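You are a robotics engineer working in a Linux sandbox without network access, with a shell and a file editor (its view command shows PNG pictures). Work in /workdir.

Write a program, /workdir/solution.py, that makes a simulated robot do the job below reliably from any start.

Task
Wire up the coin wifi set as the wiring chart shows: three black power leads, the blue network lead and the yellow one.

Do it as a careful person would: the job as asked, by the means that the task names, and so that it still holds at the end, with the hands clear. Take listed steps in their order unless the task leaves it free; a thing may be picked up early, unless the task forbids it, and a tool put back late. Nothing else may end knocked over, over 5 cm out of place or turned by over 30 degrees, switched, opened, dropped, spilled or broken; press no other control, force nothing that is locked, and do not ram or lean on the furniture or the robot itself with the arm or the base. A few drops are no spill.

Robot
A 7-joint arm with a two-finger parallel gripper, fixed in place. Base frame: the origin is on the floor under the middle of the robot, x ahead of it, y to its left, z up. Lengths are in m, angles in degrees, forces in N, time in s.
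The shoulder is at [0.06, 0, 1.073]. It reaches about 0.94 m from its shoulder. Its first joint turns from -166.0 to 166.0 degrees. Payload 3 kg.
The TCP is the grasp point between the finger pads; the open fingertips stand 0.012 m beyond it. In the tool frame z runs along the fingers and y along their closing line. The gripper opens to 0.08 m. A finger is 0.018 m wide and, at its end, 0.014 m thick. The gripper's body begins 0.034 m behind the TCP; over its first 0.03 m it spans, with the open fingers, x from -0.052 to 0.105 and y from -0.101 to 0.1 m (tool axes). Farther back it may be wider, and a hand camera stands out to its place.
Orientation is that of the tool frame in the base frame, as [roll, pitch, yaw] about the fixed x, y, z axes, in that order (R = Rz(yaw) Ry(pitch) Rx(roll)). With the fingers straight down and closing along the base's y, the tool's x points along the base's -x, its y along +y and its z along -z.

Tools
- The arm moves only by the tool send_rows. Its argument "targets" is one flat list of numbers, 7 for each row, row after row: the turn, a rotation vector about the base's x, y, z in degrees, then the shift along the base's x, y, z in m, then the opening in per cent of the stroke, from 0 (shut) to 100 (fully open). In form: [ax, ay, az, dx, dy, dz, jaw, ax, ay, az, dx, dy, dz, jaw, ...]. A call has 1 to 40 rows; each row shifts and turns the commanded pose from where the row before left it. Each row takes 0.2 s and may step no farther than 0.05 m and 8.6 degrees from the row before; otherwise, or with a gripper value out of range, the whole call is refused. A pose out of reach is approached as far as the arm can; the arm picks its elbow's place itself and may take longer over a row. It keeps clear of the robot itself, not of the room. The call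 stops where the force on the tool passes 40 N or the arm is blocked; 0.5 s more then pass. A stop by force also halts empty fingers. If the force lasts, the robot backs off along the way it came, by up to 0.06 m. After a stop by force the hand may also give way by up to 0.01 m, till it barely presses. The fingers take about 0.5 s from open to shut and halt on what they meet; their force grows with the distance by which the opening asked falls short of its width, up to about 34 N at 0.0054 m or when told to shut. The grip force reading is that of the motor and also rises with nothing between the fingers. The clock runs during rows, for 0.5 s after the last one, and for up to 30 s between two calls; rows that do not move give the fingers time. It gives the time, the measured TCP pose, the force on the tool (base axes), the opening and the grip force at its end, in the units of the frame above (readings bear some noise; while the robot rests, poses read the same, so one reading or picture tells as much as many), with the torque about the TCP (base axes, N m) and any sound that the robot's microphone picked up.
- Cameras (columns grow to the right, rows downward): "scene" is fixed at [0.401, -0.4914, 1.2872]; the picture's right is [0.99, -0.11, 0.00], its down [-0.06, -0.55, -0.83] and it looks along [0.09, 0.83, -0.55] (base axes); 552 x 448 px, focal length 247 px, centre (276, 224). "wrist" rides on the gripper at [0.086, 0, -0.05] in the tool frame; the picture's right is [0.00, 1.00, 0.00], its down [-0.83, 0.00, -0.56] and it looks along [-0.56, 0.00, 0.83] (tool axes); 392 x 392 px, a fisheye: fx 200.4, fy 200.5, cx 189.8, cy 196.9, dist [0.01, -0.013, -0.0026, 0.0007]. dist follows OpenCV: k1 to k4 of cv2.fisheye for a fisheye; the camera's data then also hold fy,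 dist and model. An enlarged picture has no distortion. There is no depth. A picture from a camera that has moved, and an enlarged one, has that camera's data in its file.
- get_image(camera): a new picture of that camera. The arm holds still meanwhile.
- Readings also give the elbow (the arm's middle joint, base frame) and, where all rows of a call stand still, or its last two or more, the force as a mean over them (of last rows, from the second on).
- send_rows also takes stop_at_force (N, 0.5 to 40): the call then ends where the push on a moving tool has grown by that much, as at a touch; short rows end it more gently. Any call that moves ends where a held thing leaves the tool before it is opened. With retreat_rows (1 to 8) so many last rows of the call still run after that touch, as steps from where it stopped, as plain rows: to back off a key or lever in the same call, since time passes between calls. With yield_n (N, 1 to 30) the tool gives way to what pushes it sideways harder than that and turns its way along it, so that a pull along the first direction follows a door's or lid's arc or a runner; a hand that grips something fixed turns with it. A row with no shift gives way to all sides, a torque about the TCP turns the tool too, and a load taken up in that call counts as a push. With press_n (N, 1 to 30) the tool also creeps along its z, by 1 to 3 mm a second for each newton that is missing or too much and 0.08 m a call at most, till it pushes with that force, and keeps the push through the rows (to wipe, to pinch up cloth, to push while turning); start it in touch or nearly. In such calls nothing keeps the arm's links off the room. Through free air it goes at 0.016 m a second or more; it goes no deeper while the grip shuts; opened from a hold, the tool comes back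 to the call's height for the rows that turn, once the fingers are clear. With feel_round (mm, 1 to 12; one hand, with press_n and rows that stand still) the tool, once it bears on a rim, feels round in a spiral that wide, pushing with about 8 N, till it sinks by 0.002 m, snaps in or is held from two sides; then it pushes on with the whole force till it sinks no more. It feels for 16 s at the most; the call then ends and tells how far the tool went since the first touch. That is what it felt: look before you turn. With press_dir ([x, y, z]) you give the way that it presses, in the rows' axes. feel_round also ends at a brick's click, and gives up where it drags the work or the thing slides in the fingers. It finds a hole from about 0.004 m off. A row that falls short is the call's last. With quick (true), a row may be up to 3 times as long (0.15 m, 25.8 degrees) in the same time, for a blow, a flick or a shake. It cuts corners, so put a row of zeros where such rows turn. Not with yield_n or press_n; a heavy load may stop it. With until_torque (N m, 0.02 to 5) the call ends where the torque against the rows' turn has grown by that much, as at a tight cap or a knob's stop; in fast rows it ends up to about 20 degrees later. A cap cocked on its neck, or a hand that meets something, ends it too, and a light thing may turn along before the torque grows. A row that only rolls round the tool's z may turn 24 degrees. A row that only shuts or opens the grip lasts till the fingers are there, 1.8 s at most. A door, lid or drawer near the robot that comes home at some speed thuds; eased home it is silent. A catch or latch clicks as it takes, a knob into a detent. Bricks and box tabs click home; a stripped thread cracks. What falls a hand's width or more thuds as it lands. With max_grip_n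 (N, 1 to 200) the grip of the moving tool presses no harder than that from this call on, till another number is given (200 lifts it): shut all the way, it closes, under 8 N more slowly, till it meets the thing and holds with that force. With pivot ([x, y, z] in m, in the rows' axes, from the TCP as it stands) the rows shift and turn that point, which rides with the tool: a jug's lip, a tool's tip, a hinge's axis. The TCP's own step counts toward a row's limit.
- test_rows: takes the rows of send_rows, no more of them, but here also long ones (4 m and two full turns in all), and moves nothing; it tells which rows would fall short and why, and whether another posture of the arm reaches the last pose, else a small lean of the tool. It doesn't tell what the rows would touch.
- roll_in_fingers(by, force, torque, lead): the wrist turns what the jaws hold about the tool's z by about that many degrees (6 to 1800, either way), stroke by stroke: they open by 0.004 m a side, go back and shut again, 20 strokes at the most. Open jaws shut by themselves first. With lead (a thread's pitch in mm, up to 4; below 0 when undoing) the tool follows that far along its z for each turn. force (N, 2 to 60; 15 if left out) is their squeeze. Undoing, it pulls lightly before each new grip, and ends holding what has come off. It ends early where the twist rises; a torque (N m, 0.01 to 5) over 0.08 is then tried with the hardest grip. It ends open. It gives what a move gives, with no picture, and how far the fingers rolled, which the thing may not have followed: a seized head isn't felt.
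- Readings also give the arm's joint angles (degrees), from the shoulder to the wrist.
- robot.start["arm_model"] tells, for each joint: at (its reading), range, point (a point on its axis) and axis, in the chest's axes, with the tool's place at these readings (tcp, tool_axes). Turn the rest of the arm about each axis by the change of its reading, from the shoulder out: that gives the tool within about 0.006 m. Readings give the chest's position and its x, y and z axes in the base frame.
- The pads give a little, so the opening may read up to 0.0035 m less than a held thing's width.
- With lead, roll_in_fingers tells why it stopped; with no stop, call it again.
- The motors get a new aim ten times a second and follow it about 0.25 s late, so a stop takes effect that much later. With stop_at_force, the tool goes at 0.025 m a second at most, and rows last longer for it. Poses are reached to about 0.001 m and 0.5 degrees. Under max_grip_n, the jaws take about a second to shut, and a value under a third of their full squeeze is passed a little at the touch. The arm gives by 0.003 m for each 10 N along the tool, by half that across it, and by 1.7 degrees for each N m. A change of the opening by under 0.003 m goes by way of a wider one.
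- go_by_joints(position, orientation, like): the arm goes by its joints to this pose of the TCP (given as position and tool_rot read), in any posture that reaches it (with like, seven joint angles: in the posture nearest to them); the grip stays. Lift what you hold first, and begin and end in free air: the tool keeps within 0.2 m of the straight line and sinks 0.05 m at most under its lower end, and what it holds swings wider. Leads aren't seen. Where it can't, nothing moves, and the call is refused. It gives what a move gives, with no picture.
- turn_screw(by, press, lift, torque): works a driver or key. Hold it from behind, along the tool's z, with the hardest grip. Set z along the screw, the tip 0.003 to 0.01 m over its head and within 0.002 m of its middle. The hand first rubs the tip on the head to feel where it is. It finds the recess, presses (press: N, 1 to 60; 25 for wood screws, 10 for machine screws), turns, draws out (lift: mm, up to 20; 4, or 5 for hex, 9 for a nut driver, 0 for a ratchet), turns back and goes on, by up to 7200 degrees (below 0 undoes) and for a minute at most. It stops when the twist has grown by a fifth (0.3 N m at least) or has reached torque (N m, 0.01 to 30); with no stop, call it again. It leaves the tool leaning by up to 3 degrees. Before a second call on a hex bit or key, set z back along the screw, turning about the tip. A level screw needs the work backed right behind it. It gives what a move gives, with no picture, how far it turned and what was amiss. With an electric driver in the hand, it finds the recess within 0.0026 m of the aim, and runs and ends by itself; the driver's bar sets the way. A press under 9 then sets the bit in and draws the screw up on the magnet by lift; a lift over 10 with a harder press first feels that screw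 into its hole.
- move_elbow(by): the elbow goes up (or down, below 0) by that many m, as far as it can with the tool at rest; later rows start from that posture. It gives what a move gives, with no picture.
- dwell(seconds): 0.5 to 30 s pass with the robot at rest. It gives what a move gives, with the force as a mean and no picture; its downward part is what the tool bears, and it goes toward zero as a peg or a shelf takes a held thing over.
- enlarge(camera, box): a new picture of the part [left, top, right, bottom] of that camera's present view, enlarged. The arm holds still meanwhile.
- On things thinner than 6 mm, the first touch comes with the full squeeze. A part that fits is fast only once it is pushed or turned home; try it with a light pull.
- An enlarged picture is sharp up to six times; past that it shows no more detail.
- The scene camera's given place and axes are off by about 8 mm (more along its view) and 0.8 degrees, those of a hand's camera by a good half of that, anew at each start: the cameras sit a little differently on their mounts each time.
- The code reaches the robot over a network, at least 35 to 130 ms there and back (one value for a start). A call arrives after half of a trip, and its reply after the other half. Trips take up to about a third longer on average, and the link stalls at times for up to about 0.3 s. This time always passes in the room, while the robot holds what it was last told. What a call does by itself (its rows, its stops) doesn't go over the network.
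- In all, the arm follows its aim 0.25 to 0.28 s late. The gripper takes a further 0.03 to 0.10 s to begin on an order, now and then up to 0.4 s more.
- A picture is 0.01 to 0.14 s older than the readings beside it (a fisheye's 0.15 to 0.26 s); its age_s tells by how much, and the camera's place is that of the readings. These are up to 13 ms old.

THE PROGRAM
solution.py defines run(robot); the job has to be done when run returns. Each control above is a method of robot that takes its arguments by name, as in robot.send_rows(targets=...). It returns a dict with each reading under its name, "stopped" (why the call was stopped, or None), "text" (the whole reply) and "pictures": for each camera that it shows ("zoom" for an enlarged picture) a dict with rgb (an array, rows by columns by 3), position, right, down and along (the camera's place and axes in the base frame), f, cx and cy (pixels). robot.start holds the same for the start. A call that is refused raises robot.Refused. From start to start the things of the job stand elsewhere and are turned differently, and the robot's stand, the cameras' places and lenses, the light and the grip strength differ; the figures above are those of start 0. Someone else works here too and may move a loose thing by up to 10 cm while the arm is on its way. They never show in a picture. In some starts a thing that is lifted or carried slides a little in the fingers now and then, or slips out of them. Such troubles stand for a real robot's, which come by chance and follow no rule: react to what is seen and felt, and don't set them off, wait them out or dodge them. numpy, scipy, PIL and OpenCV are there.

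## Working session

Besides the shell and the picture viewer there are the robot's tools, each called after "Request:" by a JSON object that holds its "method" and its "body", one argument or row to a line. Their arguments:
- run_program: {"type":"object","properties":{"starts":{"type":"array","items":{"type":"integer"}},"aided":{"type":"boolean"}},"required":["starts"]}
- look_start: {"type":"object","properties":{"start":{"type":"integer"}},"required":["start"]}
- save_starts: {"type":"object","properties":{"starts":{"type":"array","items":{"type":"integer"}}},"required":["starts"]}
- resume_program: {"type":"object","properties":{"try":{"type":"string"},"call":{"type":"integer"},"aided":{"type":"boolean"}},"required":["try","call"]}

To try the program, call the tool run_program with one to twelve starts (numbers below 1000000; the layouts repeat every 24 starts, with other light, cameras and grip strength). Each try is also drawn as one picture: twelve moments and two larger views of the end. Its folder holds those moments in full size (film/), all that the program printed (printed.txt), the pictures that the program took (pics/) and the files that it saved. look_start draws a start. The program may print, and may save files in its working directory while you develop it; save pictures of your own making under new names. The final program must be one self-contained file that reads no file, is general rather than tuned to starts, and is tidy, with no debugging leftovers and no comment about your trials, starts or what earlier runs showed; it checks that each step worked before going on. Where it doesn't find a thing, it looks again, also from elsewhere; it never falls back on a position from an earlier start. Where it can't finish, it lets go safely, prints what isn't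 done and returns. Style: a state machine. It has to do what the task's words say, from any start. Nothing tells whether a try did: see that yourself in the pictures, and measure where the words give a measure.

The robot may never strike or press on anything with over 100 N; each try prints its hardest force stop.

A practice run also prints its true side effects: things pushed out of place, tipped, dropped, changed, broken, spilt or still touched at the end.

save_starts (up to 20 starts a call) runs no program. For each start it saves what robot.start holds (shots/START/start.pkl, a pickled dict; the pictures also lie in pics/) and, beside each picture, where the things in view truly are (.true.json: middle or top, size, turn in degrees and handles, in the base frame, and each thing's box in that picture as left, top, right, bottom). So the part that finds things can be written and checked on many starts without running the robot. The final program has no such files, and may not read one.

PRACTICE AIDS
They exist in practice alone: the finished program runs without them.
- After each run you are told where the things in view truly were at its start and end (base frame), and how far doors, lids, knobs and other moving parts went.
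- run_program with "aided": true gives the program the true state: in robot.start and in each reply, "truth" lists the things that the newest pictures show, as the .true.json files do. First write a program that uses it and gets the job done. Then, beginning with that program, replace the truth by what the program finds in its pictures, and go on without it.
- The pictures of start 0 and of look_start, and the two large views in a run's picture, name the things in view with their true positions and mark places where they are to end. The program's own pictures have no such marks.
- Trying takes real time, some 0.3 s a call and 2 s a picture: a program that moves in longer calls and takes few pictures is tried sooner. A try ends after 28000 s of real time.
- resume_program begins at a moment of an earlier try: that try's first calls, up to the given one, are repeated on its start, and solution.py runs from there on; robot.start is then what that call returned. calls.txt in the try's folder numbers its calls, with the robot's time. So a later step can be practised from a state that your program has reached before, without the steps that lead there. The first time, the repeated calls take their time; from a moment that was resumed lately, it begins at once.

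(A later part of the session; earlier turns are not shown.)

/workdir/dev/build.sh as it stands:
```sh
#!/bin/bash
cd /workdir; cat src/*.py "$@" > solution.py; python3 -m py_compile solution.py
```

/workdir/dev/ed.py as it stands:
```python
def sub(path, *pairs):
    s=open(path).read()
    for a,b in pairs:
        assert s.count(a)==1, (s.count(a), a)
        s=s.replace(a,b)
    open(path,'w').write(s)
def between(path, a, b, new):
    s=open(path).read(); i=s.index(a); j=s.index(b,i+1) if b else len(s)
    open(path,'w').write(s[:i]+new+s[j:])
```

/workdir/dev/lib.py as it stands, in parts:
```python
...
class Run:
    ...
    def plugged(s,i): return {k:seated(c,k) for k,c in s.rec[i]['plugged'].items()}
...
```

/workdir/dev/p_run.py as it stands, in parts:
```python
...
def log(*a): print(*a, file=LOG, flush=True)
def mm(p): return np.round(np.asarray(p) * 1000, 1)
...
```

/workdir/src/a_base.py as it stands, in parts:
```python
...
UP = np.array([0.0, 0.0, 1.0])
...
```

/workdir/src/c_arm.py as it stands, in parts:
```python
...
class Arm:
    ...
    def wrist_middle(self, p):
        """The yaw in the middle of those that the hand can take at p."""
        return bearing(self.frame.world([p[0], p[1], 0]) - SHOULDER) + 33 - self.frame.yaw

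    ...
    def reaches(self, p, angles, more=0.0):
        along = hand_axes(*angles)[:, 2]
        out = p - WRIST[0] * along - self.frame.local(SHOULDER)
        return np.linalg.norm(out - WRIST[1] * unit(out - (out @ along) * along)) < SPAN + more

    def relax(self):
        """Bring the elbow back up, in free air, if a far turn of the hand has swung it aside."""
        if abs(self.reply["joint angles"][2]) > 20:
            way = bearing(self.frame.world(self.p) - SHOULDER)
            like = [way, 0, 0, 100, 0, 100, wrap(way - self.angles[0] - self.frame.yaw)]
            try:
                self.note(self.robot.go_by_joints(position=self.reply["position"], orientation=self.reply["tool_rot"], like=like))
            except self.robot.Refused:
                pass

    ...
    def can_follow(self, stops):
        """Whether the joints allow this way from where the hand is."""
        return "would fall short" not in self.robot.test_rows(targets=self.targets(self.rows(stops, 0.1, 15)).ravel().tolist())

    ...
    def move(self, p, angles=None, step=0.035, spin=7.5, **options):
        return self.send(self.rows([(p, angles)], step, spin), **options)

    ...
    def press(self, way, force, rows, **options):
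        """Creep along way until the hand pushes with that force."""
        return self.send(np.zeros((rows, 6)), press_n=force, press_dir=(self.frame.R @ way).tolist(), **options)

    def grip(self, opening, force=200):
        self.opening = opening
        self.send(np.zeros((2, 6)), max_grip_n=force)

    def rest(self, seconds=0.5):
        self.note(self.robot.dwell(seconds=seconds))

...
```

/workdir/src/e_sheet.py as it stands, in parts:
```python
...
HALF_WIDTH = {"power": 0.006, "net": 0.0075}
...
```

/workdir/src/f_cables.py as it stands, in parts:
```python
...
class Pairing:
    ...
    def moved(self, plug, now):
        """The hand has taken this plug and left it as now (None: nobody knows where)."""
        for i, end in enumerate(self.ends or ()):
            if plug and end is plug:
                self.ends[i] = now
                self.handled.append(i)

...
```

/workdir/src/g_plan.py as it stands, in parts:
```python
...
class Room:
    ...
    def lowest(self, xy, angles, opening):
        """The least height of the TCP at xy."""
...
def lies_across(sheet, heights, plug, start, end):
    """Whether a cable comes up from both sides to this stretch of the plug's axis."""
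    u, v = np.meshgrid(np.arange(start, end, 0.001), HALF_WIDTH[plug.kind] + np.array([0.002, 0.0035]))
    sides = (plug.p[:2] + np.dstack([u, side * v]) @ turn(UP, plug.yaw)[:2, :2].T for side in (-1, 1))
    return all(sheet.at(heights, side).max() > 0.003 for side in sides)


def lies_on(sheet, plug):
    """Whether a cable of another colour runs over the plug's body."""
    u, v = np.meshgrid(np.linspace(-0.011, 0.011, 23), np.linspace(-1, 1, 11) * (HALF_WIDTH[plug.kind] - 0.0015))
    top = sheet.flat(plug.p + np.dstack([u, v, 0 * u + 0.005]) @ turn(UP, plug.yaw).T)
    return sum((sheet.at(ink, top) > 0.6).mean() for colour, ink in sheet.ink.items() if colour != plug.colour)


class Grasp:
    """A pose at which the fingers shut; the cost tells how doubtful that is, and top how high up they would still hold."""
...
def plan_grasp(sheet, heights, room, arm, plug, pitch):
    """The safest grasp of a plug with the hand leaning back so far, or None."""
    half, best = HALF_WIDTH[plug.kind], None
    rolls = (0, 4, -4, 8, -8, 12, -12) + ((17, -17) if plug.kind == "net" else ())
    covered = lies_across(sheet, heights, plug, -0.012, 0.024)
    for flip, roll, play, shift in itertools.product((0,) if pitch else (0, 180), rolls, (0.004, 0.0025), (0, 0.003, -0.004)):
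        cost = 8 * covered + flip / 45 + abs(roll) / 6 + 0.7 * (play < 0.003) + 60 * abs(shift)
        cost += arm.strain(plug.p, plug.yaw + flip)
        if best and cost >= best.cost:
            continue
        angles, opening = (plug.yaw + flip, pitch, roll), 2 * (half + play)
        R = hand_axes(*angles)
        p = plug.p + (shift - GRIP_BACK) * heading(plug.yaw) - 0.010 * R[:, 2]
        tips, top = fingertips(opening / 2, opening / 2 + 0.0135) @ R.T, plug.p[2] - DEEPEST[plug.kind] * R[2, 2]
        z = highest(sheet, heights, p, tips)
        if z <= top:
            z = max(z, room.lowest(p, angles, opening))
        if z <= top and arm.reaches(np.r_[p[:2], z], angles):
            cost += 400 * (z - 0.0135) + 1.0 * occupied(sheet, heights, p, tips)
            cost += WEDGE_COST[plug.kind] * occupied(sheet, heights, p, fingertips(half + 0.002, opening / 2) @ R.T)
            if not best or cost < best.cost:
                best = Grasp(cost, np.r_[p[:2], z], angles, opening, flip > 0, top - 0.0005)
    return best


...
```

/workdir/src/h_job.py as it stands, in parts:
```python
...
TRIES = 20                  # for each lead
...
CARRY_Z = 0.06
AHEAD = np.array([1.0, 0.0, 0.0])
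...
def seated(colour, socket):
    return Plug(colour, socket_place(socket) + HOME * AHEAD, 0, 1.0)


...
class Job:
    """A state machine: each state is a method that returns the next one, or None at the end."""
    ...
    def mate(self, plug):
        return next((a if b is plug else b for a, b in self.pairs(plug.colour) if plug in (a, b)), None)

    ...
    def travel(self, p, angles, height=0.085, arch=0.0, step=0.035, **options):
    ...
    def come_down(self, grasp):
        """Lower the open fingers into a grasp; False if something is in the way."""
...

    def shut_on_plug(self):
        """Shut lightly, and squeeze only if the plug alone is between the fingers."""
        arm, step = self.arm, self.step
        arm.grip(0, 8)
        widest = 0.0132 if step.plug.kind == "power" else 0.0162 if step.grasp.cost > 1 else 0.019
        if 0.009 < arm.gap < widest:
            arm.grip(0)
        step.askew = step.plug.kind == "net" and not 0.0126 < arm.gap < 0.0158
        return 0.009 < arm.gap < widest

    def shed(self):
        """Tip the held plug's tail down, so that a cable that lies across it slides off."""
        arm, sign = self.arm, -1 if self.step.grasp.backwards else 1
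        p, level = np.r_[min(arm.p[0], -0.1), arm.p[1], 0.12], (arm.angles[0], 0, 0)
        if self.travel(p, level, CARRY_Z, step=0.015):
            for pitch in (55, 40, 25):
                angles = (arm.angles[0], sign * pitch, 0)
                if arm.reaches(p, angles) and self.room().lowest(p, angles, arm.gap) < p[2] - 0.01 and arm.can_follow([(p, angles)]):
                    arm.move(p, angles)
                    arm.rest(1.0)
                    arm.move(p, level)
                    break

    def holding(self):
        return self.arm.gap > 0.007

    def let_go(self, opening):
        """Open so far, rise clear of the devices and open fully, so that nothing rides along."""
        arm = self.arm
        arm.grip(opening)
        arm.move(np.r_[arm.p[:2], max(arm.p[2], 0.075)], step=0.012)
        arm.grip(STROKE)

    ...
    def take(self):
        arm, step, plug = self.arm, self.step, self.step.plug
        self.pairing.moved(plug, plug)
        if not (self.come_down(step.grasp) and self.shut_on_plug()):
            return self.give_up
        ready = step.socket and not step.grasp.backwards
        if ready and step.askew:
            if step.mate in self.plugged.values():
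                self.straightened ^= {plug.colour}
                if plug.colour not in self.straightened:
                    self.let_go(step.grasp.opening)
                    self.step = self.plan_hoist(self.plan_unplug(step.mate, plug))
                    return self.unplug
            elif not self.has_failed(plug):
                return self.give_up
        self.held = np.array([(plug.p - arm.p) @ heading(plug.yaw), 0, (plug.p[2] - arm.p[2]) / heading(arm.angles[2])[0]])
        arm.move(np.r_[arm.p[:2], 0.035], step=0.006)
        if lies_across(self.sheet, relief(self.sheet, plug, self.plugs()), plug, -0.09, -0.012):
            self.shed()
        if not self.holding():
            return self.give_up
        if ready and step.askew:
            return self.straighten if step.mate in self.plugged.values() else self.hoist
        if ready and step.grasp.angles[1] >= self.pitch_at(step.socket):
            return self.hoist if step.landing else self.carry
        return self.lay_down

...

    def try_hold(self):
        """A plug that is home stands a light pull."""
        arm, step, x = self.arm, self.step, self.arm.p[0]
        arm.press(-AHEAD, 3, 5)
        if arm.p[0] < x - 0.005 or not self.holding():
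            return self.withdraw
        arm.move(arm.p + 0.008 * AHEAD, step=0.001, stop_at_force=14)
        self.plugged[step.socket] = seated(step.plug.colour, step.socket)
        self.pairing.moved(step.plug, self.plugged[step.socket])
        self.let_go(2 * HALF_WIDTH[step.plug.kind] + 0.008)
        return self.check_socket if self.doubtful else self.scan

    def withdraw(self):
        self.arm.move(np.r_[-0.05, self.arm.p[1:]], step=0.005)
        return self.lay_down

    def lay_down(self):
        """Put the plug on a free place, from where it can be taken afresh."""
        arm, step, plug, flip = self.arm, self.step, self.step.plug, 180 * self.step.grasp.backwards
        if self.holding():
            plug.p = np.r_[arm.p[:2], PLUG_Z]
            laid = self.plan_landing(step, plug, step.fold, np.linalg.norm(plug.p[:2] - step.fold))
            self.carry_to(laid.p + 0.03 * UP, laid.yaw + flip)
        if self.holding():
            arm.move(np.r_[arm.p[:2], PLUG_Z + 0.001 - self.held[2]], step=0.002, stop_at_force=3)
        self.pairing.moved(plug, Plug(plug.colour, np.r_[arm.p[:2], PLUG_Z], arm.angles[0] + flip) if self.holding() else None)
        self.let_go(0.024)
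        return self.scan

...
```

View /workdir/v/a.png

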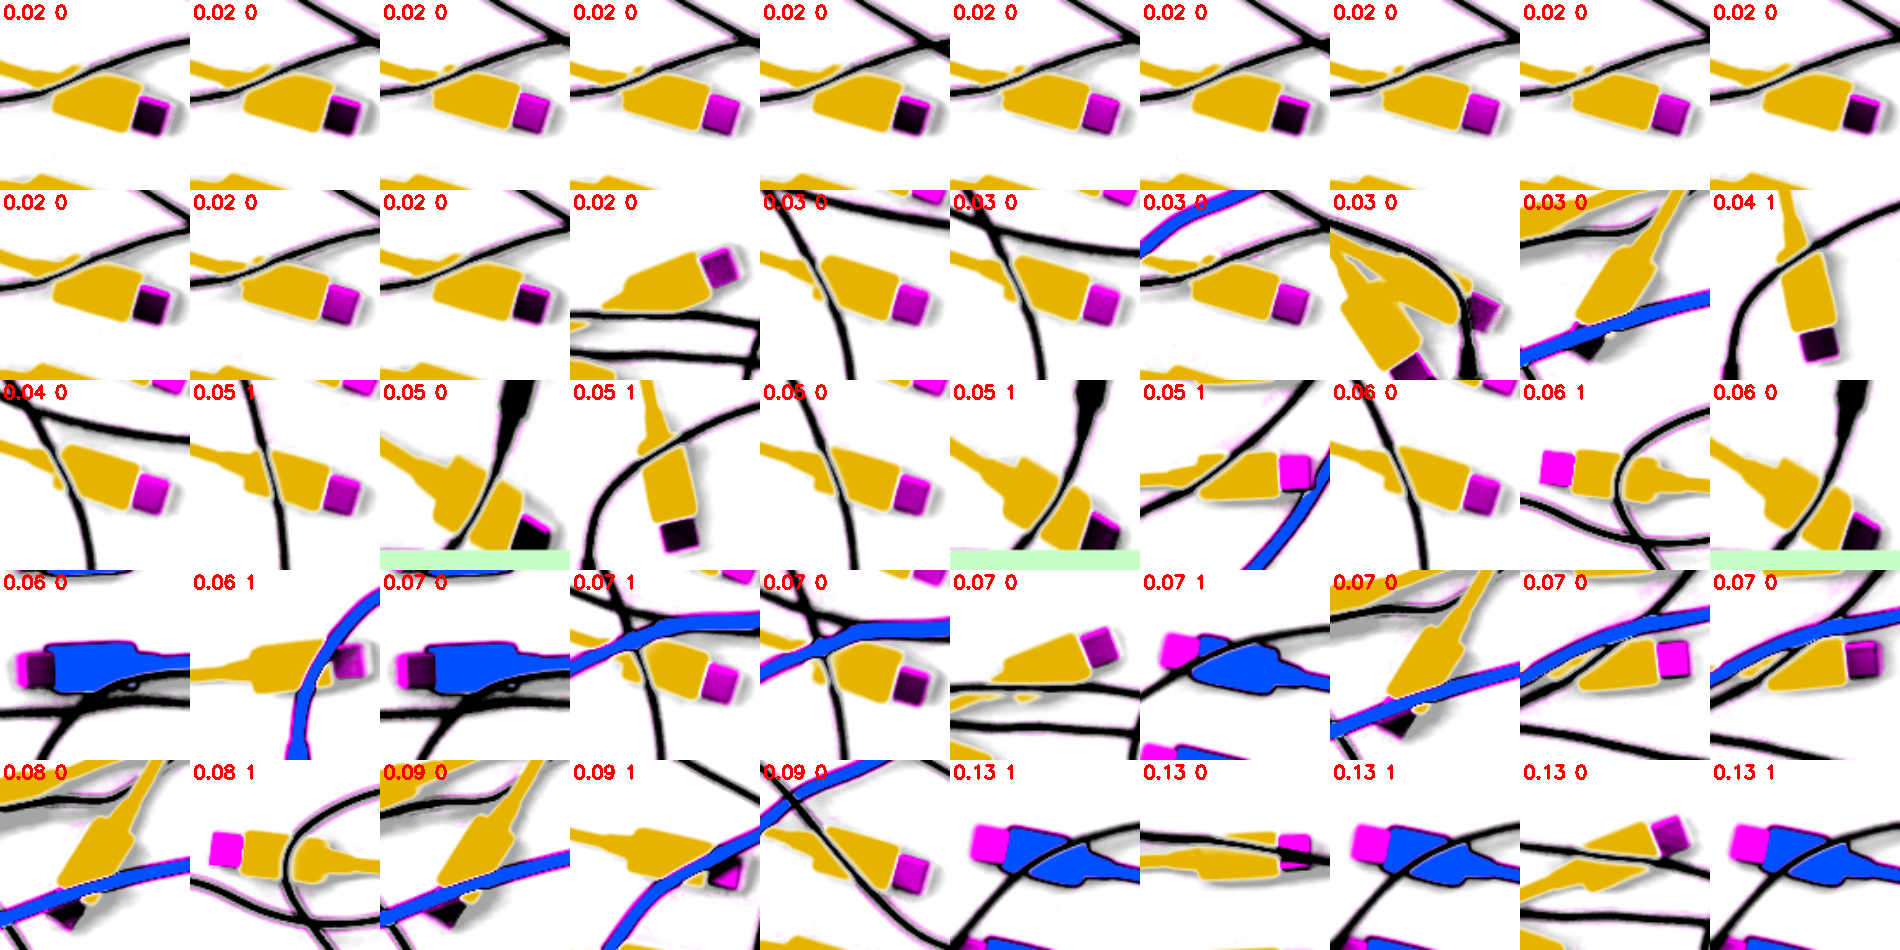

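```bash
cd /workdir && python3 - <<'E'
exec(open('dev/ed.py').read())
sub('src/g_plan.py',('''if colour != plug.colour)


class Grasp''','''if colour != plug.colour) > 0.04


class Grasp'''),("covered = lies_across(sheet, heights, plug, -0.012, 0.024)","covered = lies_on(sheet, plug) or lies_across(sheet, heights, plug, -0.012, 0.024)"))
sub('src/c_arm.py',('''        """Bring the elbow back up, in free air, if a far turn of the hand has swung it aside."""
        if abs(self.reply["joint angles"][2]) > 20:''','''        """Bring the elbow and wrist back, in free air, if a far turn of the hand has swung them aside."""
        if abs(self.reply["joint angles"][2]) > 20 or abs(self.reply["joint angles"][4]) > 90:'''))
sub('src/h_job.py',('''        arm, sign = self.arm, -1 if self.step.grasp.backwards else 1
        p, level = np.r_[min(arm.p[0], -0.1), arm.p[1], 0.12], (arm.angles[0], 0, 0)
        if self.travel(p, level, CARRY_Z, step=0.015):
            for pitch in (55, 40, 25):
                angles = (arm.angles[0], sign * pitch, 0)
                if arm.reaches(p, angles) and self.room().lowest(p, angles, arm.gap) < p[2] - 0.01 and arm.can_follow([(p, angles)]):
                    arm.move(p, angles)
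                    arm.rest(1.0)
                    arm.move(p, level)
                    break
''','''        arm, sign = self.arm, -1 if self.step.grasp.backwards else 1
        p = np.r_[min(arm.p[0], -0.1), arm.p[1], 0.12]
        if self.travel(p, (np.clip(arm.angles[0], *(arm.wrist_middle(p) + np.array([-130, 130]))), 0, 0), CARRY_Z, step=0.015):
            for pitch in (55, 40, 25):
                tipped, level = (arm.angles[0], sign * pitch, 0), (arm.angles[0], 0, 0)
                room = arm.reaches(p, tipped) and self.room().lowest(p, tipped, arm.gap) < p[2] - 0.01
                if room and arm.can_follow([(p, tipped), (p, level)]):
                    arm.move(p, tipped)
                    arm.rest(1.0)
                    arm.move(p, level)
                    break
'''),('''    def shut_on_plug(self):''','''    def press_flat(self):
        """Take a power plug lightly by its top and push it onto the table, in case a kink holds its tail up."""
        arm, low = self.arm, self.arm.p
        if self.step.plug.kind == "power" and low[2] < 0.0155:
            arm.move(np.r_[low[:2], 0.0175])
            arm.grip(0, 2)
            arm.move(low, step=0.001, stop_at_force=12)

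    def shut_on_plug(self):'''),('''        if not (self.come_down(step.grasp) and self.shut_on_plug()):
            return self.give_up
''','''        if not self.come_down(step.grasp):
            return self.give_up
        self.press_flat()
        if not self.shut_on_plug():
            return self.give_up
'''),('''        if not (self.come_down(step.grasp) and self.shut_on_plug()):
            self.let_go(step.grasp.opening)
            return self.scan
        del self.plugged[socket]
        arm.move(np.r_[-0.05, arm.p[1:]], step=0.002)
''','''        if not (self.come_down(step.grasp) and self.shut_on_plug() and arm.move(np.r_[-0.05, arm.p[1:]], step=0.002)):
            self.let_go(step.grasp.opening)
            return self.scan
        del self.plugged[socket]
'''))
between('src/h_job.py','    def try_hold(self):','    def lay_down(self):','''    def try_hold(self):
        """A plug that is home stands a light pull."""
        arm, x = self.arm, self.arm.p[0]
        arm.press(-AHEAD, 3, 5)
        if arm.p[0] < x - 0.005 or not self.holding():
            return self.withdraw
        arm.move(arm.p + 0.008 * AHEAD, step=0.001, stop_at_force=14)
        return self.leave_in

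    def withdraw(self):
        self.arm.move(np.r_[-0.05, self.arm.p[1:]], step=0.005)
        return self.lay_down if self.holding() else self.leave_in

    def leave_in(self):
        """Leave the plug in its socket; one that has slipped from the fingers there is to be felt for."""
        step = self.step
        self.plugged[step.socket] = seated(step.plug.colour, step.socket)
        self.pairing.moved(step.plug, self.plugged[step.socket])
        if not self.holding():
            self.doubtful.append(step.socket)
        self.let_go(2 * HALF_WIDTH[step.plug.kind] + 0.008)
        return self.check_socket if self.doubtful else self.scan

''')
E
cat dev/ed.py; grep -n "def lay_down" -B3 -A2 src/h_job.py; cat dev/p_x16.py; cat src/f_cables.py
```

```text
def sub(path, *pairs):
    s=open(path).read()
    for a,b in pairs:
        assert s.count(a)==1, (s.count(a), a)
        s=s.replace(a,b)
    open(path,'w').write(s)
def between(path, a, b, new):
    s=open(path).read(); i=s.index(a); j=s.index(b,i+1) if b else len(s)
    open(path,'w').write(s[:i]+new+s[j:])
573-        self.let_go(2 * HALF_WIDTH[step.plug.kind] + 0.008)
574-        return self.check_socket if self.doubtful else self.scan
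575-
576:    def lay_down(self):
577-        """Put the plug on a free place, from where it can be taken afresh."""
578-        arm, step, plug, flip = self.arm, self.step, self.step.plug, 180 * self.step.grasp.backwards

def fetch(job, colour):
    arm = job.arm; job.scan(); job.sort_out()
    for plug in (p for p in job.loose if p.colour == colour):
        g = job.plan_grasp(plug)
        if not g:
            step = job.plan_pinch(plug, job.mate(plug))
            if step:
                job.step = step
                if job.pinch() == job.shift: job.shift(); log('OP shifted')
            continue
        job.step = Step(0, None, plug, job.mate(plug), g)
        if job.approach() != job.take: continue
        if job.come_down(job.step.grasp) and job.shut_on_plug():
            log('FETCHED', colour, arm.gap, 'score', round(plug.score, 2), 'BACK' * job.step.grasp.backwards, 'pic', arm.robot.pics)
            return plug
        job.let_go(0.024)

def turn_over(job, plug):
    arm, step, L = job.arm, job.step, CABLE_LENGTH[plug.colour] + 0.02
    arm.move(np.r_[arm.p[:2], 0.035], step=0.006)
    anchor = step.mate.rear()
    side = 1 if anchor[1] < 0.12 else -1
    far = np.array([-0.19, anchor[1] + side * np.sqrt(L ** 2 - 0.155 ** 2 - 0.06 ** 2), 0.085])
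    u = unit((far - anchor) * [1, 1, 0]); lean = -side * (-1 if step.grasp.backwards else 1)
    ok = job.travel(far - 0.1 * u, (bearing(u) + 180 * step.grasp.backwards, 0, 0), 0.085, step=0.02, stop_at_force=6)
    yaw = arm.angles[0]
    ok = ok and arm.move(far - 0.03 * u, step=0.005, stop_at_force=3)
    if ok: arm.press(u, 2.5, 35); log('TAUT', mm(far), mm(arm.p), arm.angles, arm.force)
    arm.move(arm.p - 0.003 * u, (yaw, 0, 58 * lean), spin=5)
    log('ROLLED', ok, mm(arm.p), arm.angles, arm.force, arm.reply['joint angles'])
    p = arm.p - 0.015 * u; p[2] = job.room().lowest(p, arm.angles, 0.02) - 0.006
    arm.move(p, step=0.004, stop_at_force=5)
    arm.grip(arm.gap + 0.006)
    arm.move(arm.p + 0.06 * u, step=0.006, stop_at_force=5)
    arm.grip(0.05)
    arm.move(arm.p + 0.04 * UP, (yaw, 0, 0))
    arm.grip(STROKE); log('OP roll')

def dangle(job, plug, side, sideways):
    arm = job.arm; job.let_go(0.024)
    line, heights = course(job.sheet, plug, job.mate(plug), job.plugs()), relief(job.sheet, plug, job.plugs())
    k0 = int((PLUG_LENGTH + 0.056) / STRIDE); g = None
    for k in range(k0, k0 + 20):
        if k + 4 < len(line):
            g = pinch_at(job.sheet, heights, job.room(), arm, plug.colour, line[k], bearing(line[k - 3] - line[k + 3]))
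            if g: break
    if not g: return log('OP nopinch')
    step = job.step = Step(0, None, plug, job.mate(plug), g); step.line = line
    if job.pinch() != job.shift: return log('OP nopinch')
    flip = 180 * step.grasp.backwards
    free, pivot = k * STRIDE - 0.012, line[:k + 60][-1]
    laid = job.plan_landing(step, plug, pivot, free + np.linalg.norm(line[k] - pivot) - 0.04, margin=0.09)
    yaw = laid.yaw + 45 * side * sideways
    way = heading(yaw - 90 * side * sideways)
    nose = laid.p * [1, 1, 0] + 0.025 * way - 0.018 * heading(yaw)
    h = free + 0.04
    ok = arm.move(np.r_[arm.p[:2], h], step=0.01, stop_at_force=5) and job.travel(nose + h * UP, (yaw + flip, 0, 0), h, step=0.01)
    a = np.array([arm.angles[0], 0, 0]); arm.rest(1.5)
    stops = [(nose - 1.25 * free * np.sin(t) * way + (TIP_Z + 0.004 + (free + 0.004) * np.cos(t)) * UP, a) for t in np.radians([0, 15, 30, 45, 60, 75, 90])]
    if job.room().free(stops, 0.004): ok = arm.send(arm.rows(stops, 0.006), stop_at_force=4)
    else: log('NOT FREE'); arm.move(np.r_[arm.p[:2], 0.02], step=.006, stop_at_force=4)
    job.let_go(0.016); log('OP', 'sideways' if sideways else 'straight', k * 3 - 48)

def resume(job):
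    arm = job.arm; state = job.find_devices
    while state != job.choose: state = state()
    log('SURVEYED', arm.frame.o.tolist(), arm.frame.yaw, arm.mount.tolist())
    k = int(arm.reply['clock'] * 10 + abs(arm.reply['contact_force'][0]) * 10)
    for colour in ('yellow', 'blue'):
        for w in job.tries: job.tries[w] = 0 if w in CHART[colour] else TRIES
        state = job.scan
        while state and state != job.finish and not any(p.colour == colour for p in job.plugged.values()): state = state()
        for n in range(9):
            plug = fetch(job, colour)
            if not plug: continue
            if job.step.mate not in job.plugged.values() or n == 8: job.let_go(0.024); break
            k += job.step.askew
            if job.step.askew and k % 3: dangle(job, plug, (1, -1)[k // 3 % 2], 1)
            else: turn_over(job, plug)
    return job.finish


# ---------------------------------------------------------------- following cables

CABLE_LENGTH = {"black": 0.555, "blue": 0.535, "yellow": 0.358}      # from boot to boot
PLUG_LENGTH = 0.048
STRIDE = 0.003


def cable_costs(sheet, colour, plugs):
    """What it costs to follow a cable across each spot: nothing on it, a little where it may be hidden."""
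    own = cv2.GaussianBlur(sheet.ink[colour], (0, 0), 0.001 / sheet.res)
    cover = np.max([ink for name, ink in sheet.ink.items() if name != colour], axis=0)
    bodies = np.zeros(sheet.shape, np.float32)
    for plug in plugs:
        for part in plug.parts()[:2]:
            k = (sheet.flat(part) - sheet.lo) / sheet.res
            cv2.fillConvexPoly(bodies, cv2.convexHull(np.round(k[:, ::-1]).astype(np.int32)), 1)
    cover = cv2.dilate(np.maximum(cover, bodies), np.ones((3, 3)))
    return np.minimum(3 * ramp(own * (1 - bodies), 0.8, 0.0) ** 2, 3 - 2.4 * cover)


def follow(sheet, costs, colour, plug, others):
    """Follow the cable from a plug along all its likely ways.

    Gives the best (cost, path) to each of the other plugs, the (cost, path) of ways that leave the picture,
    and the path as far as the cable shows clearly.
    """
    turns = np.radians([-28, -16, -8, -3, 0, 3, 8, 16, 28])
    bend = 1.5 * abs(turns) + 7 * turns ** 2
    mouths = np.array([sheet.flat(other.rear()) for other in others]).reshape(-1, 2)
    inward = np.radians([other.yaw for other in others])
    xy = sheet.flat(plug.rear()) + np.array([[0, 0], [1, 0], [-1, 0], [0, 1], [0, -1]]) * 0.0015
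    way, cost = np.full(5, np.radians(plug.yaw + 180)), np.zeros(5)
    trail, joins, exits, clearest = [], {}, {}, (np.inf,)

    def path(step, k):
        points = []
        for places, parents in trail[step::-1]:
            points.append(places[k])
            k = parents[k]
        return np.array(points[::-1])

    for step in range(int(1.2 * CABLE_LENGTH[colour] / STRIDE)):
        parent = np.repeat(np.arange(len(way)), len(turns))
        way, cost = (way[:, None] + turns).ravel(), (cost[:, None] + bend).ravel()
        xy = xy[parent] + STRIDE * np.c_[np.cos(way), np.sin(way)]
        k = tuple(np.clip(np.round((xy - sheet.lo) / sheet.res).astype(int), 0, np.array(sheet.shape) - 1).T)
        cost = cost + costs[k]
        order = np.argsort(cost)
        order = order[cost[order] < cost.min() + 14]
        cells = np.floor(np.c_[xy / 0.0012, way % (2 * np.pi) / 0.14])[order] @ [1e7, 1e3, 1]
        keep = order[np.sort(np.unique(cells, return_index=True)[1])][:900]
        gone = (sheet.seen[k] == 0)[keep] | (xy[keep] < sheet.lo).any(1) | (xy[keep] > sheet.place(sheet.shape)).any(1)
        xy, way, cost = xy[keep], way[keep], cost[keep]
        trail.append((xy, parent[keep]))
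        if step * STRIDE < CABLE_LENGTH[colour]:
            clearest = min(clearest, (cost[0] - 0.4 * step, step, 0))
        for i in np.flatnonzero(gone)[:20]:
            spot = tuple(np.round(xy[i] / 0.01))
            if cost[i] < exits.get(spot, (np.inf,))[0]:
                exits[spot] = cost[i], step, i
        miss = np.linalg.norm(xy[:, None] - mouths, axis=2)
        total = cost[:, None] + (miss / 0.003) ** 2 + 14 * (1 - np.cos(way[:, None] - inward))
        total += min((((step + 1) * STRIDE - CABLE_LENGTH[colour]) / 0.014) ** 2, 12)
        for j, i in enumerate(total.argmin(0)):
            if miss[i, j] < 0.006 and total[i, j] < joins.get(j, (np.inf,))[0]:
                joins[j] = total[i, j], step, i
        cost = np.where(gone, np.inf, cost)
        if cost.min() > 90:
            break
    return ({j: (c, path(step, i)) for j, (c, step, i) in joins.items()},
            [(c, path(step, i)) for c, step, i in sorted(exits.values())[:6]], path(*clearest[1:]))


def course(sheet, plug, mate, plugs):
    """Points along a lead from a plug's tip on. Where that plug wasn't found, the lead is followed from its mate."""
    start = plug or mate
    joins, _, path = follow(sheet, cable_costs(sheet, start.colour, plugs), start.colour, start, [mate] if plug and mate else [])
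    if joins and joins[0][0] < 45:
        path = joins[0][1]
    elif plug and len(path) > 7:
        ways = unit(path[3:] - path[:-3])
        path = path[:3 + np.r_[(ways[3:] * ways[:-3]).sum(1) < 0.78, True].argmax()]
    if plug:
        way, unseen = heading(plug.yaw)[:2], 0.0
    else:
        path = path[::-1]
        way, unseen = unit(path[0] - path[:6][-1]), CABLE_LENGTH[mate.colour] - len(path) * STRIDE
    return np.vstack([path[0] + np.arange(PLUG_LENGTH + unseen, 0, -STRIDE)[:, None] * way, path])


def link_costs(sheet, ends, plugs):
    """For each two black plugs, how unlikely it looks that one cable joins them."""
    costs, links = cable_costs(sheet, "black", plugs), np.full((6, 6), 32.0)
    traced = [follow(sheet, costs, "black", end, ends) for end in ends]
    for i, j in itertools.combinations(range(len(ends)), 2):
        ways = [50.0] + [traced[a][0][b][0] for a, b in ((i, j), (j, i)) if b in traced[a][0]]
        for (cost_a, a), (cost_b, b) in itertools.product(traced[i][1], traced[j][1]):
            apart = np.linalg.norm(a[-1] - b[-1])
            if apart > 0.003 and (len(a) + len(b)) * STRIDE + apart < CABLE_LENGTH["black"] + 0.02:
                ways.append(cost_a + cost_b + 14 + 20 * apart)
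        links[i, j] = links[j, i] = min(ways)
    return links


class Pairing:
    """Which of the six black plugs share a lead, judged from the cables and from how the plugs have moved."""

    ORDERS = np.array(list(itertools.permutations(range(6))))
    WAYS = np.array([m for m in ORDERS if (m[m] == range(6)).all() and (m != range(6)).all()])

    def __init__(self):
        self.ends, self.handled, self.cost = None, [], np.zeros(len(self.WAYS))

    def moved(self, plug, now):
        """The hand has taken this plug and left it as now (None: nobody knows where)."""
        for i, end in enumerate(self.ends or ()):
            if plug and end is plug:
                self.ends[i] = now
                self.handled.append(i)

    def update(self, sheet, plugs):
        """Match the plugs with those of the last look; where that leaves a doubt, follow the cables."""
        found = [plug for plug in plugs if plug.colour == "black"]
        ends = (found + [None] * 6)[:6]

        def apart(old, new):
            return np.array([[a.offset(b) if a and b else np.nan for b in new] for a in old])

        if self.ends is None:
            beside = np.nan_to_num(np.clip((apart(ends, ends) - 0.05) / 0.015, 0, 5), nan=3)
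            cost = beside[range(6), self.WAYS].sum(1) / 2
        else:
            lost, fixed = np.moveaxis([[(bool(a) != bool(b), a in plugs and a is not b) for b in ends] for a in self.ends], 2, 0)
            to_lose = np.array([[min(end.p[0] - TABLE_EDGE, 0.15) if end and end.p[0] < -0.2 else 0.15] for end in self.ends])
            surprise = np.log1p((np.nan_to_num(apart(self.ends, ends)) + to_lose.clip(0.01) * lost) / 0.003) + 10 * fixed
            cost = np.full(len(self.WAYS), np.inf)
            same = (self.WAYS[:, self.ORDERS][:, None] == self.ORDERS[:, self.WAYS].swapaxes(0, 1)).all(3)
            for k, way in enumerate(self.WAYS):
                move = surprise * np.where(np.isin(way, self.handled), 2.4, 3.8)[:, None]     # a handled plug drags its mate
                total = self.cost[k] + move[range(6), self.ORDERS].sum(1)
                cost = np.minimum(cost, np.where(same[:, k], total, np.inf).min(1))
        if np.sort(cost)[1] < cost.min() + 12:
            seen = link_costs(sheet, found, plugs)[range(6), self.WAYS].sum(1) / 2
            cost = cost + 0.5 * np.maximum(seen - seen.min() - 3, 0)
        self.ends, self.handled, self.cost = ends, [], np.minimum(cost - cost.min(), 25)

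    def pairs(self):
        return [(self.ends[i], self.ends[j]) for i, j in enumerate(self.WAYS[self.cost.argmin()]) if i < j]
```

```bash
cd /workdir && python3 - <<'E'
exec(open('dev/ed.py').read())
sub('src/h_job.py',('''        if self.step.plug.kind == "power" and low[2] < 0.0155:
            arm.move(np.r_[low[:2], 0.0175])''','''        if self.step.plug.kind == "power" and low[2] < 0.016:
            arm.move(low + 0.004 * UP)'''))
E
cat > dev/p_x17.py <<'E'

_insert = Job.insert; KINKS = [0]
def insert(job):
    arm, step = job.arm, job.step
    if step.mate in job.plugged.values():
        KINKS[0] += 1
        if KINKS[0] == 5: job.tries = {w: TRIES for w in job.tries}; return _insert(job)
        arm.move(np.r_[-0.06, arm.p[1:]], step=0.01)
        job.travel(np.r_[-0.17, step.mate.p[1], 0.3], (0, 0, 0))
        arm.move(np.r_[arm.p[:2], 0.5], (0, (0, 25)[KINKS[0] % 2] * -1, 0))
        arm.move(np.r_[arm.p[:2], 0.63], step=.005, stop_at_force=2.5); log('KINK', mm(arm.p), arm.force)
        arm.move(np.r_[-0.2, arm.p[1] - 0.15, 0.2], (0, 0, 0))
        return job.lay_down
    return _insert(job)
Job.insert = insert
E
dev/build.sh dev/p_run.py dev/p_x17.py
```

```text
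(no output)
```

Request:
{"method": "run_program", "body": {
  "starts": [26,28,42,46],
  "aided": true
}}

```text
start 26: the program ran to its end; ended at 567 s after 423 calls; force stops 0; side effects: none; picture: runs/033_start26/film.png
truly, at the start (base frame, m): power lead middle [0.319, 0.554, 0.742]; power plug middle [0.442, 0.45, 0.746], turned -123.0 degrees; power plug middle [0.464, 0.483, 0.746], turned -123.0 degrees; power lead middle [0.448, 0.164, 0.739]; power plug middle [0.384, 0.312, 0.746], turned 15.0 degrees; power plug middle [0.423, 0.323, 0.746], turned 15.0 degrees; power lead middle [0.1, 0.545, 0.742]; power plug middle [0.214, 0.427, 0.746], turned -129.0 degrees; power plug middle [0.232, 0.459, 0.746], turned -123.0 degrees; blue network lead middle [0.122, 0.579, 0.744]; blue network plug middle [0.26, 0.501, 0.746], turned -118.0 degrees; blue network plug middle [0.275, 0.538, 0.746], turned -112.0 degrees; yellow network lead middle [0.389, 0.318, 0.743]; yellow network plug middle [0.346, 0.423, 0.746], turned 12.0 degrees; yellow network plug middle [0.385, 0.432, 0.746], turned 12.0 degrees
truly, at the end (base frame, m): power lead middle [0.313, 0.382, 0.753]; power plug middle [0.476, 0.281, 0.749], turned 97.0 degrees; power plug middle [0.378, 0.604, 0.766], turned -45.0 degrees; power lead middle [0.661, 0.093, 0.75]; power plug middle [0.688, 0.144, 0.752], turned 38.0 degrees; power plug middle [0.738, 0.246, 0.766], turned -44.0 degrees; power lead middle [0.103, 0.543, 0.742]; power plug middle [0.226, 0.441, 0.746], turned -117.0 degrees; power plug middle [0.235, 0.452, 0.746], turned -128.0 degrees; blue network lead middle [0.122, 0.578, 0.744]; blue network plug middle [0.26, 0.501, 0.746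], turned -116.0 degrees; blue network plug middle [0.275, 0.537, 0.746], turned -112.0 degrees; yellow network lead middle [0.389, 0.318, 0.743]; yellow network plug middle [0.346, 0.423, 0.746], turned 12.0 degrees; yellow network plug middle [0.385, 0.432, 0.746], turned 12.0 degrees
Not done: the black lead from hub 24 V to aerial 24 V.
Not done: the black lead from hub 9 V to modem 9 V.
Not done: the black lead from hub 5 V to timer 5 V.
Not done: the blue lead from modem LAN to timer NET IN.
Not done: the yellow lead from timer NET OUT to aerial LAN.
plugged 2 tries [20, 20, 20, 20, 20]

start 28: the program ran to its end; ended at 772 s after 468 calls; force stops 0; side effects: none; picture: runs/033_start28/film.png
truly, at the start (base frame, m): power lead middle [0.282, 0.608, 0.742]; power plug middle [0.398, 0.492, 0.746], turned -114.0 degrees; power plug middle [0.415, 0.529, 0.746], turned -114.0 degrees; power lead middle [0.526, 0.224, 0.742]; power plug middle [0.39, 0.312, 0.746], turned 50.0 degrees; power plug middle [0.416, 0.343, 0.746], turned 50.0 degrees; power lead middle [0.222, 0.477, 0.742]; power plug middle [0.307, 0.349, 0.746], turned -155.0 degrees; power plug middle [0.343, 0.366, 0.746], turned -155.0 degrees; blue network lead middle [0.156, 0.645, 0.742]; blue network plug middle [0.259, 0.524, 0.746], turned -132.0 degrees; blue network plug middle [0.286, 0.554, 0.746], turned -132.0 degrees; yellow network lead middle [0.576, 0.347, 0.743]; yellow network plug middle [0.471, 0.391, 0.746], turned 57.0 degrees; yellow network plug middle [0.493, 0.424, 0.746], turned 57.0 degrees
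truly, at the end (base frame, m): power lead middle [0.401, 0.41, 0.754]; power plug middle [0.525, 0.328, 0.746], turned -135.0 degrees; power plug middle [0.379, 0.606, 0.766], turned -45.0 degrees; power lead middle [0.506, 0.203, 0.743]; power plug middle [0.381, 0.305, 0.746], turned 44.0 degrees; power plug middle [0.392, 0.313, 0.746], turned 42.0 degrees; power lead middle [0.215, 0.463, 0.742]; power plug middle [0.309, 0.343, 0.746], turned -145.0 degrees; power plug middle [0.332, 0.344, 0.746], turned -149.0 degrees; blue network lead middle [0.156, 0.644, 0.742]; blue network plug middle [0.259, 0.524, 0.746], turned -132.0 degrees; blue network plug middle [0.286, 0.554, 0.746], turned -132.0 degrees; yellow network lead middle [0.54, 0.33, 0.743]; yellow network plug middle [0.429, 0.388, 0.746], turned 54.0 degrees; yellow network plug middle [0.491, 0.426, 0.746], turned 49.0 degrees
STUCK
plugged 1 tries [0, 0, 12, 0, 0]

start 42: the program ran to its end; ended at 458 s after 338 calls; force stops 0; side effects: none; picture: runs/033_start42/film.png
truly, at the start (base frame, m): power lead middle [0.201, 0.644, 0.742]; power plug middle [0.282, 0.504, 0.746], turned -142.0 degrees; power plug middle [0.314, 0.528, 0.746], turned -142.0 degrees; power lead middle [0.425, 0.262, 0.742]; power plug middle [0.306, 0.37, 0.746], turned 41.0 degrees; power plug middle [0.336, 0.396, 0.746], turned 41.0 degrees; power lead middle [0.123, 0.534, 0.743]; power plug middle [0.199, 0.391, 0.746], turned -146.0 degrees; power plug middle [0.227, 0.414, 0.746], turned -138.0 degrees; blue network lead middle [0.087, 0.625, 0.743]; blue network plug middle [0.193, 0.511, 0.746], turned -130.0 degrees; blue network plug middle [0.221, 0.536, 0.746],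 turned -131.0 degrees; yellow network lead middle [0.484, 0.365, 0.743]; yellow network plug middle [0.381, 0.414, 0.746], turned 55.0 degrees; yellow network plug middle [0.404, 0.446, 0.746], turned 55.0 degrees
truly, at the end (base frame, m): power lead middle [0.152, 0.653, 0.771]; power plug middle [0.307, 0.604, 0.766], turned -44.0 degrees; power plug middle [0.114, 0.8, 0.766], turned 135.0 degrees; power lead middle [0.425, 0.262, 0.742]; power plug middle [0.306, 0.37, 0.746], turned 41.0 degrees; power plug middle [0.336, 0.396, 0.746], turned 41.0 degrees; power lead middle [0.12, 0.533, 0.743]; power plug middle [0.202, 0.394, 0.746], turned -144.0 degrees; power plug middle [0.227, 0.413, 0.746], turned -140.0 degrees; blue network lead middle [0.087, 0.625, 0.743]; blue network plug middle [0.193, 0.511, 0.746], turned -128.0 degrees; blue network plug middle [0.221, 0.536, 0.746], turned -131.0 degrees; yellow network lead middle [0.484, 0.365, 0.743]; yellow network plug middle [0.381, 0.414, 0.746], turned 55.0 degrees; yellow network plug middle [0.404, 0.446, 0.746], turned 55.0 degrees
Not done: the black lead from hub 24 V to aerial 24 V.
Not done: the black lead from hub 5 V to timer 5 V.
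Not done: the blue lead from modem LAN to timer NET IN.
Not done: the yellow lead from timer NET OUT to aerial LAN.
plugged 2 tries [20, 20, 20, 20, 20]

start 46: the program ran to its end; ended at 441 s after 343 calls; force stops 0; side effects: none; picture: runs/033_start46/film.png
truly, at the start (base frame, m): power lead middle [0.559, 0.489, 0.742]; power plug middle [0.529, 0.341, 0.746], turned 158.0 degrees; power plug middle [0.566, 0.326, 0.746], turned 158.0 degrees; power lead middle [0.487, 0.011, 0.743]; power plug middle [0.386, 0.137, 0.746], turned 20.0 degrees; power plug middle [0.426, 0.158, 0.746], turned 41.0 degrees; power lead middle [0.333, 0.455, 0.742]; power plug middle [0.344, 0.293, 0.746], turned -168.0 degrees; power plug middle [0.383, 0.301, 0.746], turned -168.0 degrees; blue network lead middle [0.495, 0.359, 0.742]; blue network plug middle [0.536, 0.215, 0.746], turned -173.0 degrees; blue network plug middle [0.576, 0.22, 0.746], turned -173.0 degrees; yellow network lead middle [0.469, 0.12, 0.743]; yellow network plug middle [0.442, 0.231, 0.746], turned 3.0 degrees; yellow network plug middle [0.482, 0.232, 0.746], turned 2.0 degrees
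truly, at the end (base frame, m): power lead middle [0.559, 0.489, 0.742]; power plug middle [0.529, 0.341, 0.746], turned 158.0 degrees; power plug middle [0.566, 0.326, 0.746], turned 158.0 degrees; power lead middle [0.487, 0.011, 0.743]; power plug middle [0.386, 0.137, 0.746], turned 20.0 degrees; power plug middle [0.426, 0.159, 0.746], turned 42.0 degrees; power lead middle [0.48, 0.339, 0.757]; power plug middle [0.594, 0.535, 0.766], turned -89.0 degrees; power plug middle [0.596, 0.26, 0.766], turned 91.0 degrees; blue network lead middle [0.496, 0.359, 0.742]; blue network plug middle [0.535, 0.215, 0.746], turned -175.0 degrees; blue network plug middle [0.576, 0.22, 0.746], turned -173.0 degrees; yellow network lead middle [0.471, 0.121, 0.743]; yellow network plug middle [0.455, 0.232, 0.746], turned -4.0 degrees; yellow network plug middle [0.486, 0.235, 0.746], turned 2.0 degrees
Not done: the black lead from hub 24 V to aerial 24 V.
Not done: the black lead from hub 5 V to timer 5 V.
Not done: the blue lead from modem LAN to timer NET IN.
Not done: the yellow lead from timer NET OUT to aerial LAN.
plugged 2 tries [20, 20, 20, 20, 20]
```

```bash
cd /workdir && for s in 26 28 42 46; do echo == $s; grep -E "KINK|true held|take > |stop_at_force': 12|max_grip_n': 2\}|RAISED|MISSING|pinch >|unplug >|approach > (scan|choose)" runs/033_start$s/log.txt | sed -E 's/ [0-9]+s\/[0-9]+//; s/ pic .*//; s/sort_out > choose .*margin/scan/' | cut -c1-170; done
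```

```text
== 26
59 take > carry gap 0.0104 held [  2.4   0.  -10. ]
65 carry > insert true held [  2.8   0.1 -10.8] tilt 91
       94 send {'max_grip_n': 2} [-216.    60.6   23.2] F [-1.6  0.1  9.4] 0.0  
       95 send {'stop_at_force': 12} [-215.8   59.9   23.2] F [-0.8 -0.4  4.6] 0.0 stopped in row 7: the force on the tool changed by as much as was asked; the commanded 
96 take > give_up gap 0.0 held [  2.4   0.  -10. ]
116 pinch > choose bla(-214,63,56|0.69) s 63 at [-260.4  -12.9] gap 0.0138
127 pinch > shift bla(-214,63,56|0.69) s 84 at [-268.7  -32.1] gap 0.0037
       159 send {'max_grip_n': 2} [-159.    16.8   17.8] F [-0.1  0.6 -0.4] 0.0116  
       160 send {'stop_at_force': 12} [-158.8   16.6   16.2] F [-0.9  0.2  5.2] 0.0117  
163 take > carry gap 0.0109 held [  1.8   0.  -10. ]
169 carry > insert true held [  2.    0.1 -10.6] tilt 90
KINK [-192.4 -218.5  550.3] [ 1.4 -0.4 -2.5]
192 scan 15.3 RAISED [([-120.9, -269.7, 11.3], 62)] MISSING
204 take > carry gap 0.0105 held [  2.5   0.  -11. ]
211 carry > insert true held [  3.   -0.1 -11.5] tilt 90
230 scan 15.3 RAISED [([-120.9, -269.7, 11.3], 62)] MISSING
243 take > carry gap 0.0105 held [  2.1   0.  -10.5]
252 carry > insert true held [  2.5   0.3 -11.4] tilt 90
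KINK [-169.8  275.2  566.8] [ 1.7 -0.8 -0.7]
275 scan 13.6 RAISED [([-120.9, -269.7, 11.3], 62)] MISSING
       289 send {'max_grip_n': 2} [-245.5  161.7   17.6] F [0.6 0.1 0.3] 0.0114  
       290 send {'stop_at_force': 12} [-245.   161.3   15.5] F [-1.4 -0.3  3.9] 0.0118  
293 take > carry gap 0.0106 held [ 1.8  0.  -9.4]
302 carry > insert true held [  2.5  -0.1 -10.3] tilt 90
KINK [-182.4  270.3  551.9] [ 0.8  0.1 -1.8]
325 scan 13.5 RAISED [([-120.9, -269.7, 11.3], 62)] MISSING
       338 send {'max_grip_n': 2} [-129.8   68.3   17.1] F [-0.1 -0.2 -0.1] 0.0116  
       339 send {'stop_at_force': 12} [-129.7   68.7   15.7] F [-0.8  0.8  3.1] 0.0117  
347 take > carry gap 0.0107 held [ 2.6  0.  -9.6]
356 carry > insert true held [ 3.   0.6 -8.3] tilt 81
KINK [-169.   274.2  569.2] [ 0.7  0.1 -1.9]
379 scan 15.7 RAISED [([-248.9, 117.0, 10.3], 66), ([-120.9, -269.7, 11.3], 62)] MISSING
       388 send {'max_grip_n': 2} [-248.8  119.3   17. ] F [0.1 0.2 0.3] 0.0117  
       389 send {'stop_at_force': 12} [-248.7  119.9   14.8] F [-0.4  0.6  3.3] 0.0117  
392 take > carry gap 0.0111 held [ 2.2  0.  -8.7]
401 carry > insert true held [ 2.5  0.1 -5.4] tilt 73
423 scan 15.6 RAISED [([-120.9, -269.7, 11.3], 62)] MISSING
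== 28
58 take > carry gap 0.0112 held [  2.4   0.  -10.6]
67 carry > insert true held [  3.5   0.4 -10.8] tilt 90
100 take > lay_down gap 0.0147 held [ 2.8  0.  -9.6]
130 take > carry gap 0.0107 held [  2.1   0.  -11. ]
139 carry > insert true held [  2.8   0.5 -10.8] tilt 90
KINK [-182.6  267.9  557.6] [ 0.8 -0.1 -1.5]
173 unplug > hoist 
187 carry > insert true held [ 4.8  0.3 -3. ] tilt 95
219 pinch > shift bla(-140,11,59|0.54) s 27 at [-164.7  -35.4] gap 0.0038
248 unplug > hoist 
265 carry > insert true held [ 4.8 -0.3 -8.9] tilt 94
289 pinch > choose bla(-138,-8,39|0.76) s 36 at [-156.5   -5.8] gap 0.0132
304 pinch > scan bla(-138,-8,39|0.76) s 180 at [-138.1  117. ] gap 0.0799
329 pinch > shift bla(-138,-8,39|0.75) s 204 at [-146.9  137.5] gap 0.0038
360 take > give_up gap 0.0132 held [ 4.  0. -7.]
387 unplug > hoist 
402 carry > insert true held [ 3.   0.1 -6.4] tilt 89
431 unplug > hoist 
448 carry > insert true held [ 4.1 -0.7 -7.2] tilt 90
== 42
       58 send {'max_grip_n': 2} [-103.9  124.4   17.9] F [-0.3  0.4 -0.7] 0.0114  
       59 send {'stop_at_force': 12} [-101.8  123.7   15.9] F [0.1 0.4 5.6] 0.0114  
62 take > carry gap 0.0103 held [ 1.5  0.  -9.9]
71 carry > insert true held [  1.8   0.6 -11.3] tilt 90
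110 take > carry gap 0.0105 held [  3.9   0.  -10.5]
120 carry > insert true held [  4.2  -0.2 -11.7] tilt 90
KINK [-173.4  171.1  558.5] [ 1.3  0.9 -3.3]
158 take > carry gap 0.0104 held [  2.5   0.  -10.8]
165 carry > insert true held [  3.5  -0.2 -12.1] tilt 90
KINK [-169.7  176.2  571.6] [ 0.8  0.9 -2.3]
       201 send {'max_grip_n': 2} [-105.7   45.7   17.8] F [-0.5  0.5  0.1] 0.0114  
       202 send {'stop_at_force': 12} [-105.8   46.6   16.8] F [0.6 0.4 5.5] 0.0115  
205 take > carry gap 0.0103 held [  2.9   0.  -10.7]
215 carry > insert true held [  2.1   0.1 -12.4] tilt 90
KINK [-171.5  173.5  557. ] [ 0.6 -0.2 -2.4]
       252 send {'max_grip_n': 2} [-151.1  121.4   18.4] F [0.3 0.3 0. ] 0.0115  
       253 send {'stop_at_force': 12} [-149.7  121.9   16.2] F [ 0.4 -0.4  0.5] 0.0116  
261 take > carry gap 0.0107 held [  0.2   0.  -10.2]
268 carry > insert true held [  0.6   0.6 -11.1] tilt 91
KINK [-169.1  174.2  571. ] [ 0.4  0.6 -1.9]
       305 send {'max_grip_n': 2} [-240.3  -45.2   17.2] F [-1.1 -0.8 -0.7] 0.0115  
       306 send {'stop_at_force': 12} [-239.3  -45.6   16.1] F [ 0.4 -0.4  4.1] 0.0115  
309 take > carry gap 0.0101 held [  2.8   0.  -10.1]
319 carry > insert true held [  3.7   0.6 -11.3] tilt 90
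== 46
       57 send {'max_grip_n': 2} [-265.9  210.6   17.2] F [-0.  -0.4 -0.5] 0.0117  
       58 send {'stop_at_force': 12} [-266.7  211.1   13.7] F [-0.5 -0.1  3.1] 0.0117  
61 take > carry gap 0.0109 held [ 2.3  0.  -7.7]
71 carry > insert true held [ 1.2 -0.2 -7.7] tilt 90
       103 send {'max_grip_n': 2} [-225.7  219.5   17.5] F [ 0.5 -0.2  0.8] 0.0116  
       104 send {'stop_at_force': 12} [-225.4  219.6   14.3] F [0.1 1.4 3.1] 0.0116  
107 take > carry gap 0.0105 held [ 2.5  0.  -8.2]
116 carry > insert true held [ 1.2  0.3 -8.8] tilt 90
KINK [-201.8  407.   547.5] [ 1.5  0.8 -3.3]
158 take > carry gap 0.0105 held [  2.3   0.  -10.4]
167 carry > insert true held [ 1.6  0.1 -8.8] tilt 84
KINK [-185.1  428.6  566.2] [ 0.8  0.2 -2.6]
       202 send {'max_grip_n': 2} [-188.3  237.7   17.2] F [-0.5  0.3  0.1] 0.0118  
       203 send {'stop_at_force': 12} [-186.7  237.4   16.6] F [-2.8  0.2  4. ] 0.0118  
206 take > carry gap 0.0107 held [  1.1   0.  -10.5]
213 carry > insert true held [  1.7   0.1 -11.6] tilt 92
KINK [-201.3  405.7  552.2] [ 0.4 -0.5 -2.4]
       251 send {'max_grip_n': 2} [-240.8  323.4   17.5] F [-0.1 -0.5  0.7] 0.0115  
       252 send {'stop_at_force': 12} [-240.5  323.8   17.2] F [-1.4 -2.6  9.5] 0.0115  
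260 take > carry gap 0.0106 held [  2.1   0.  -11. ]
268 carry > insert true held [  1.8  -0.6 -11.6] tilt 90
KINK [-187.1  427.5  570.9] [ 0.2  0.3 -1.9]
       305 send {'max_grip_n': 2} [-237.4  390.9   18.1] F [ 1.  -0.1 -0.3] 0.0115  
       306 send {'stop_at_force': 12} [-236.7  391.5   16. ] F [-0.  -1.   4.6] 0.0116  
314 take > carry gap 0.0108 held [  2.1   0.  -10. ]
324 carry > insert true held [  2.7   0.4 -10.6] tilt 90
```

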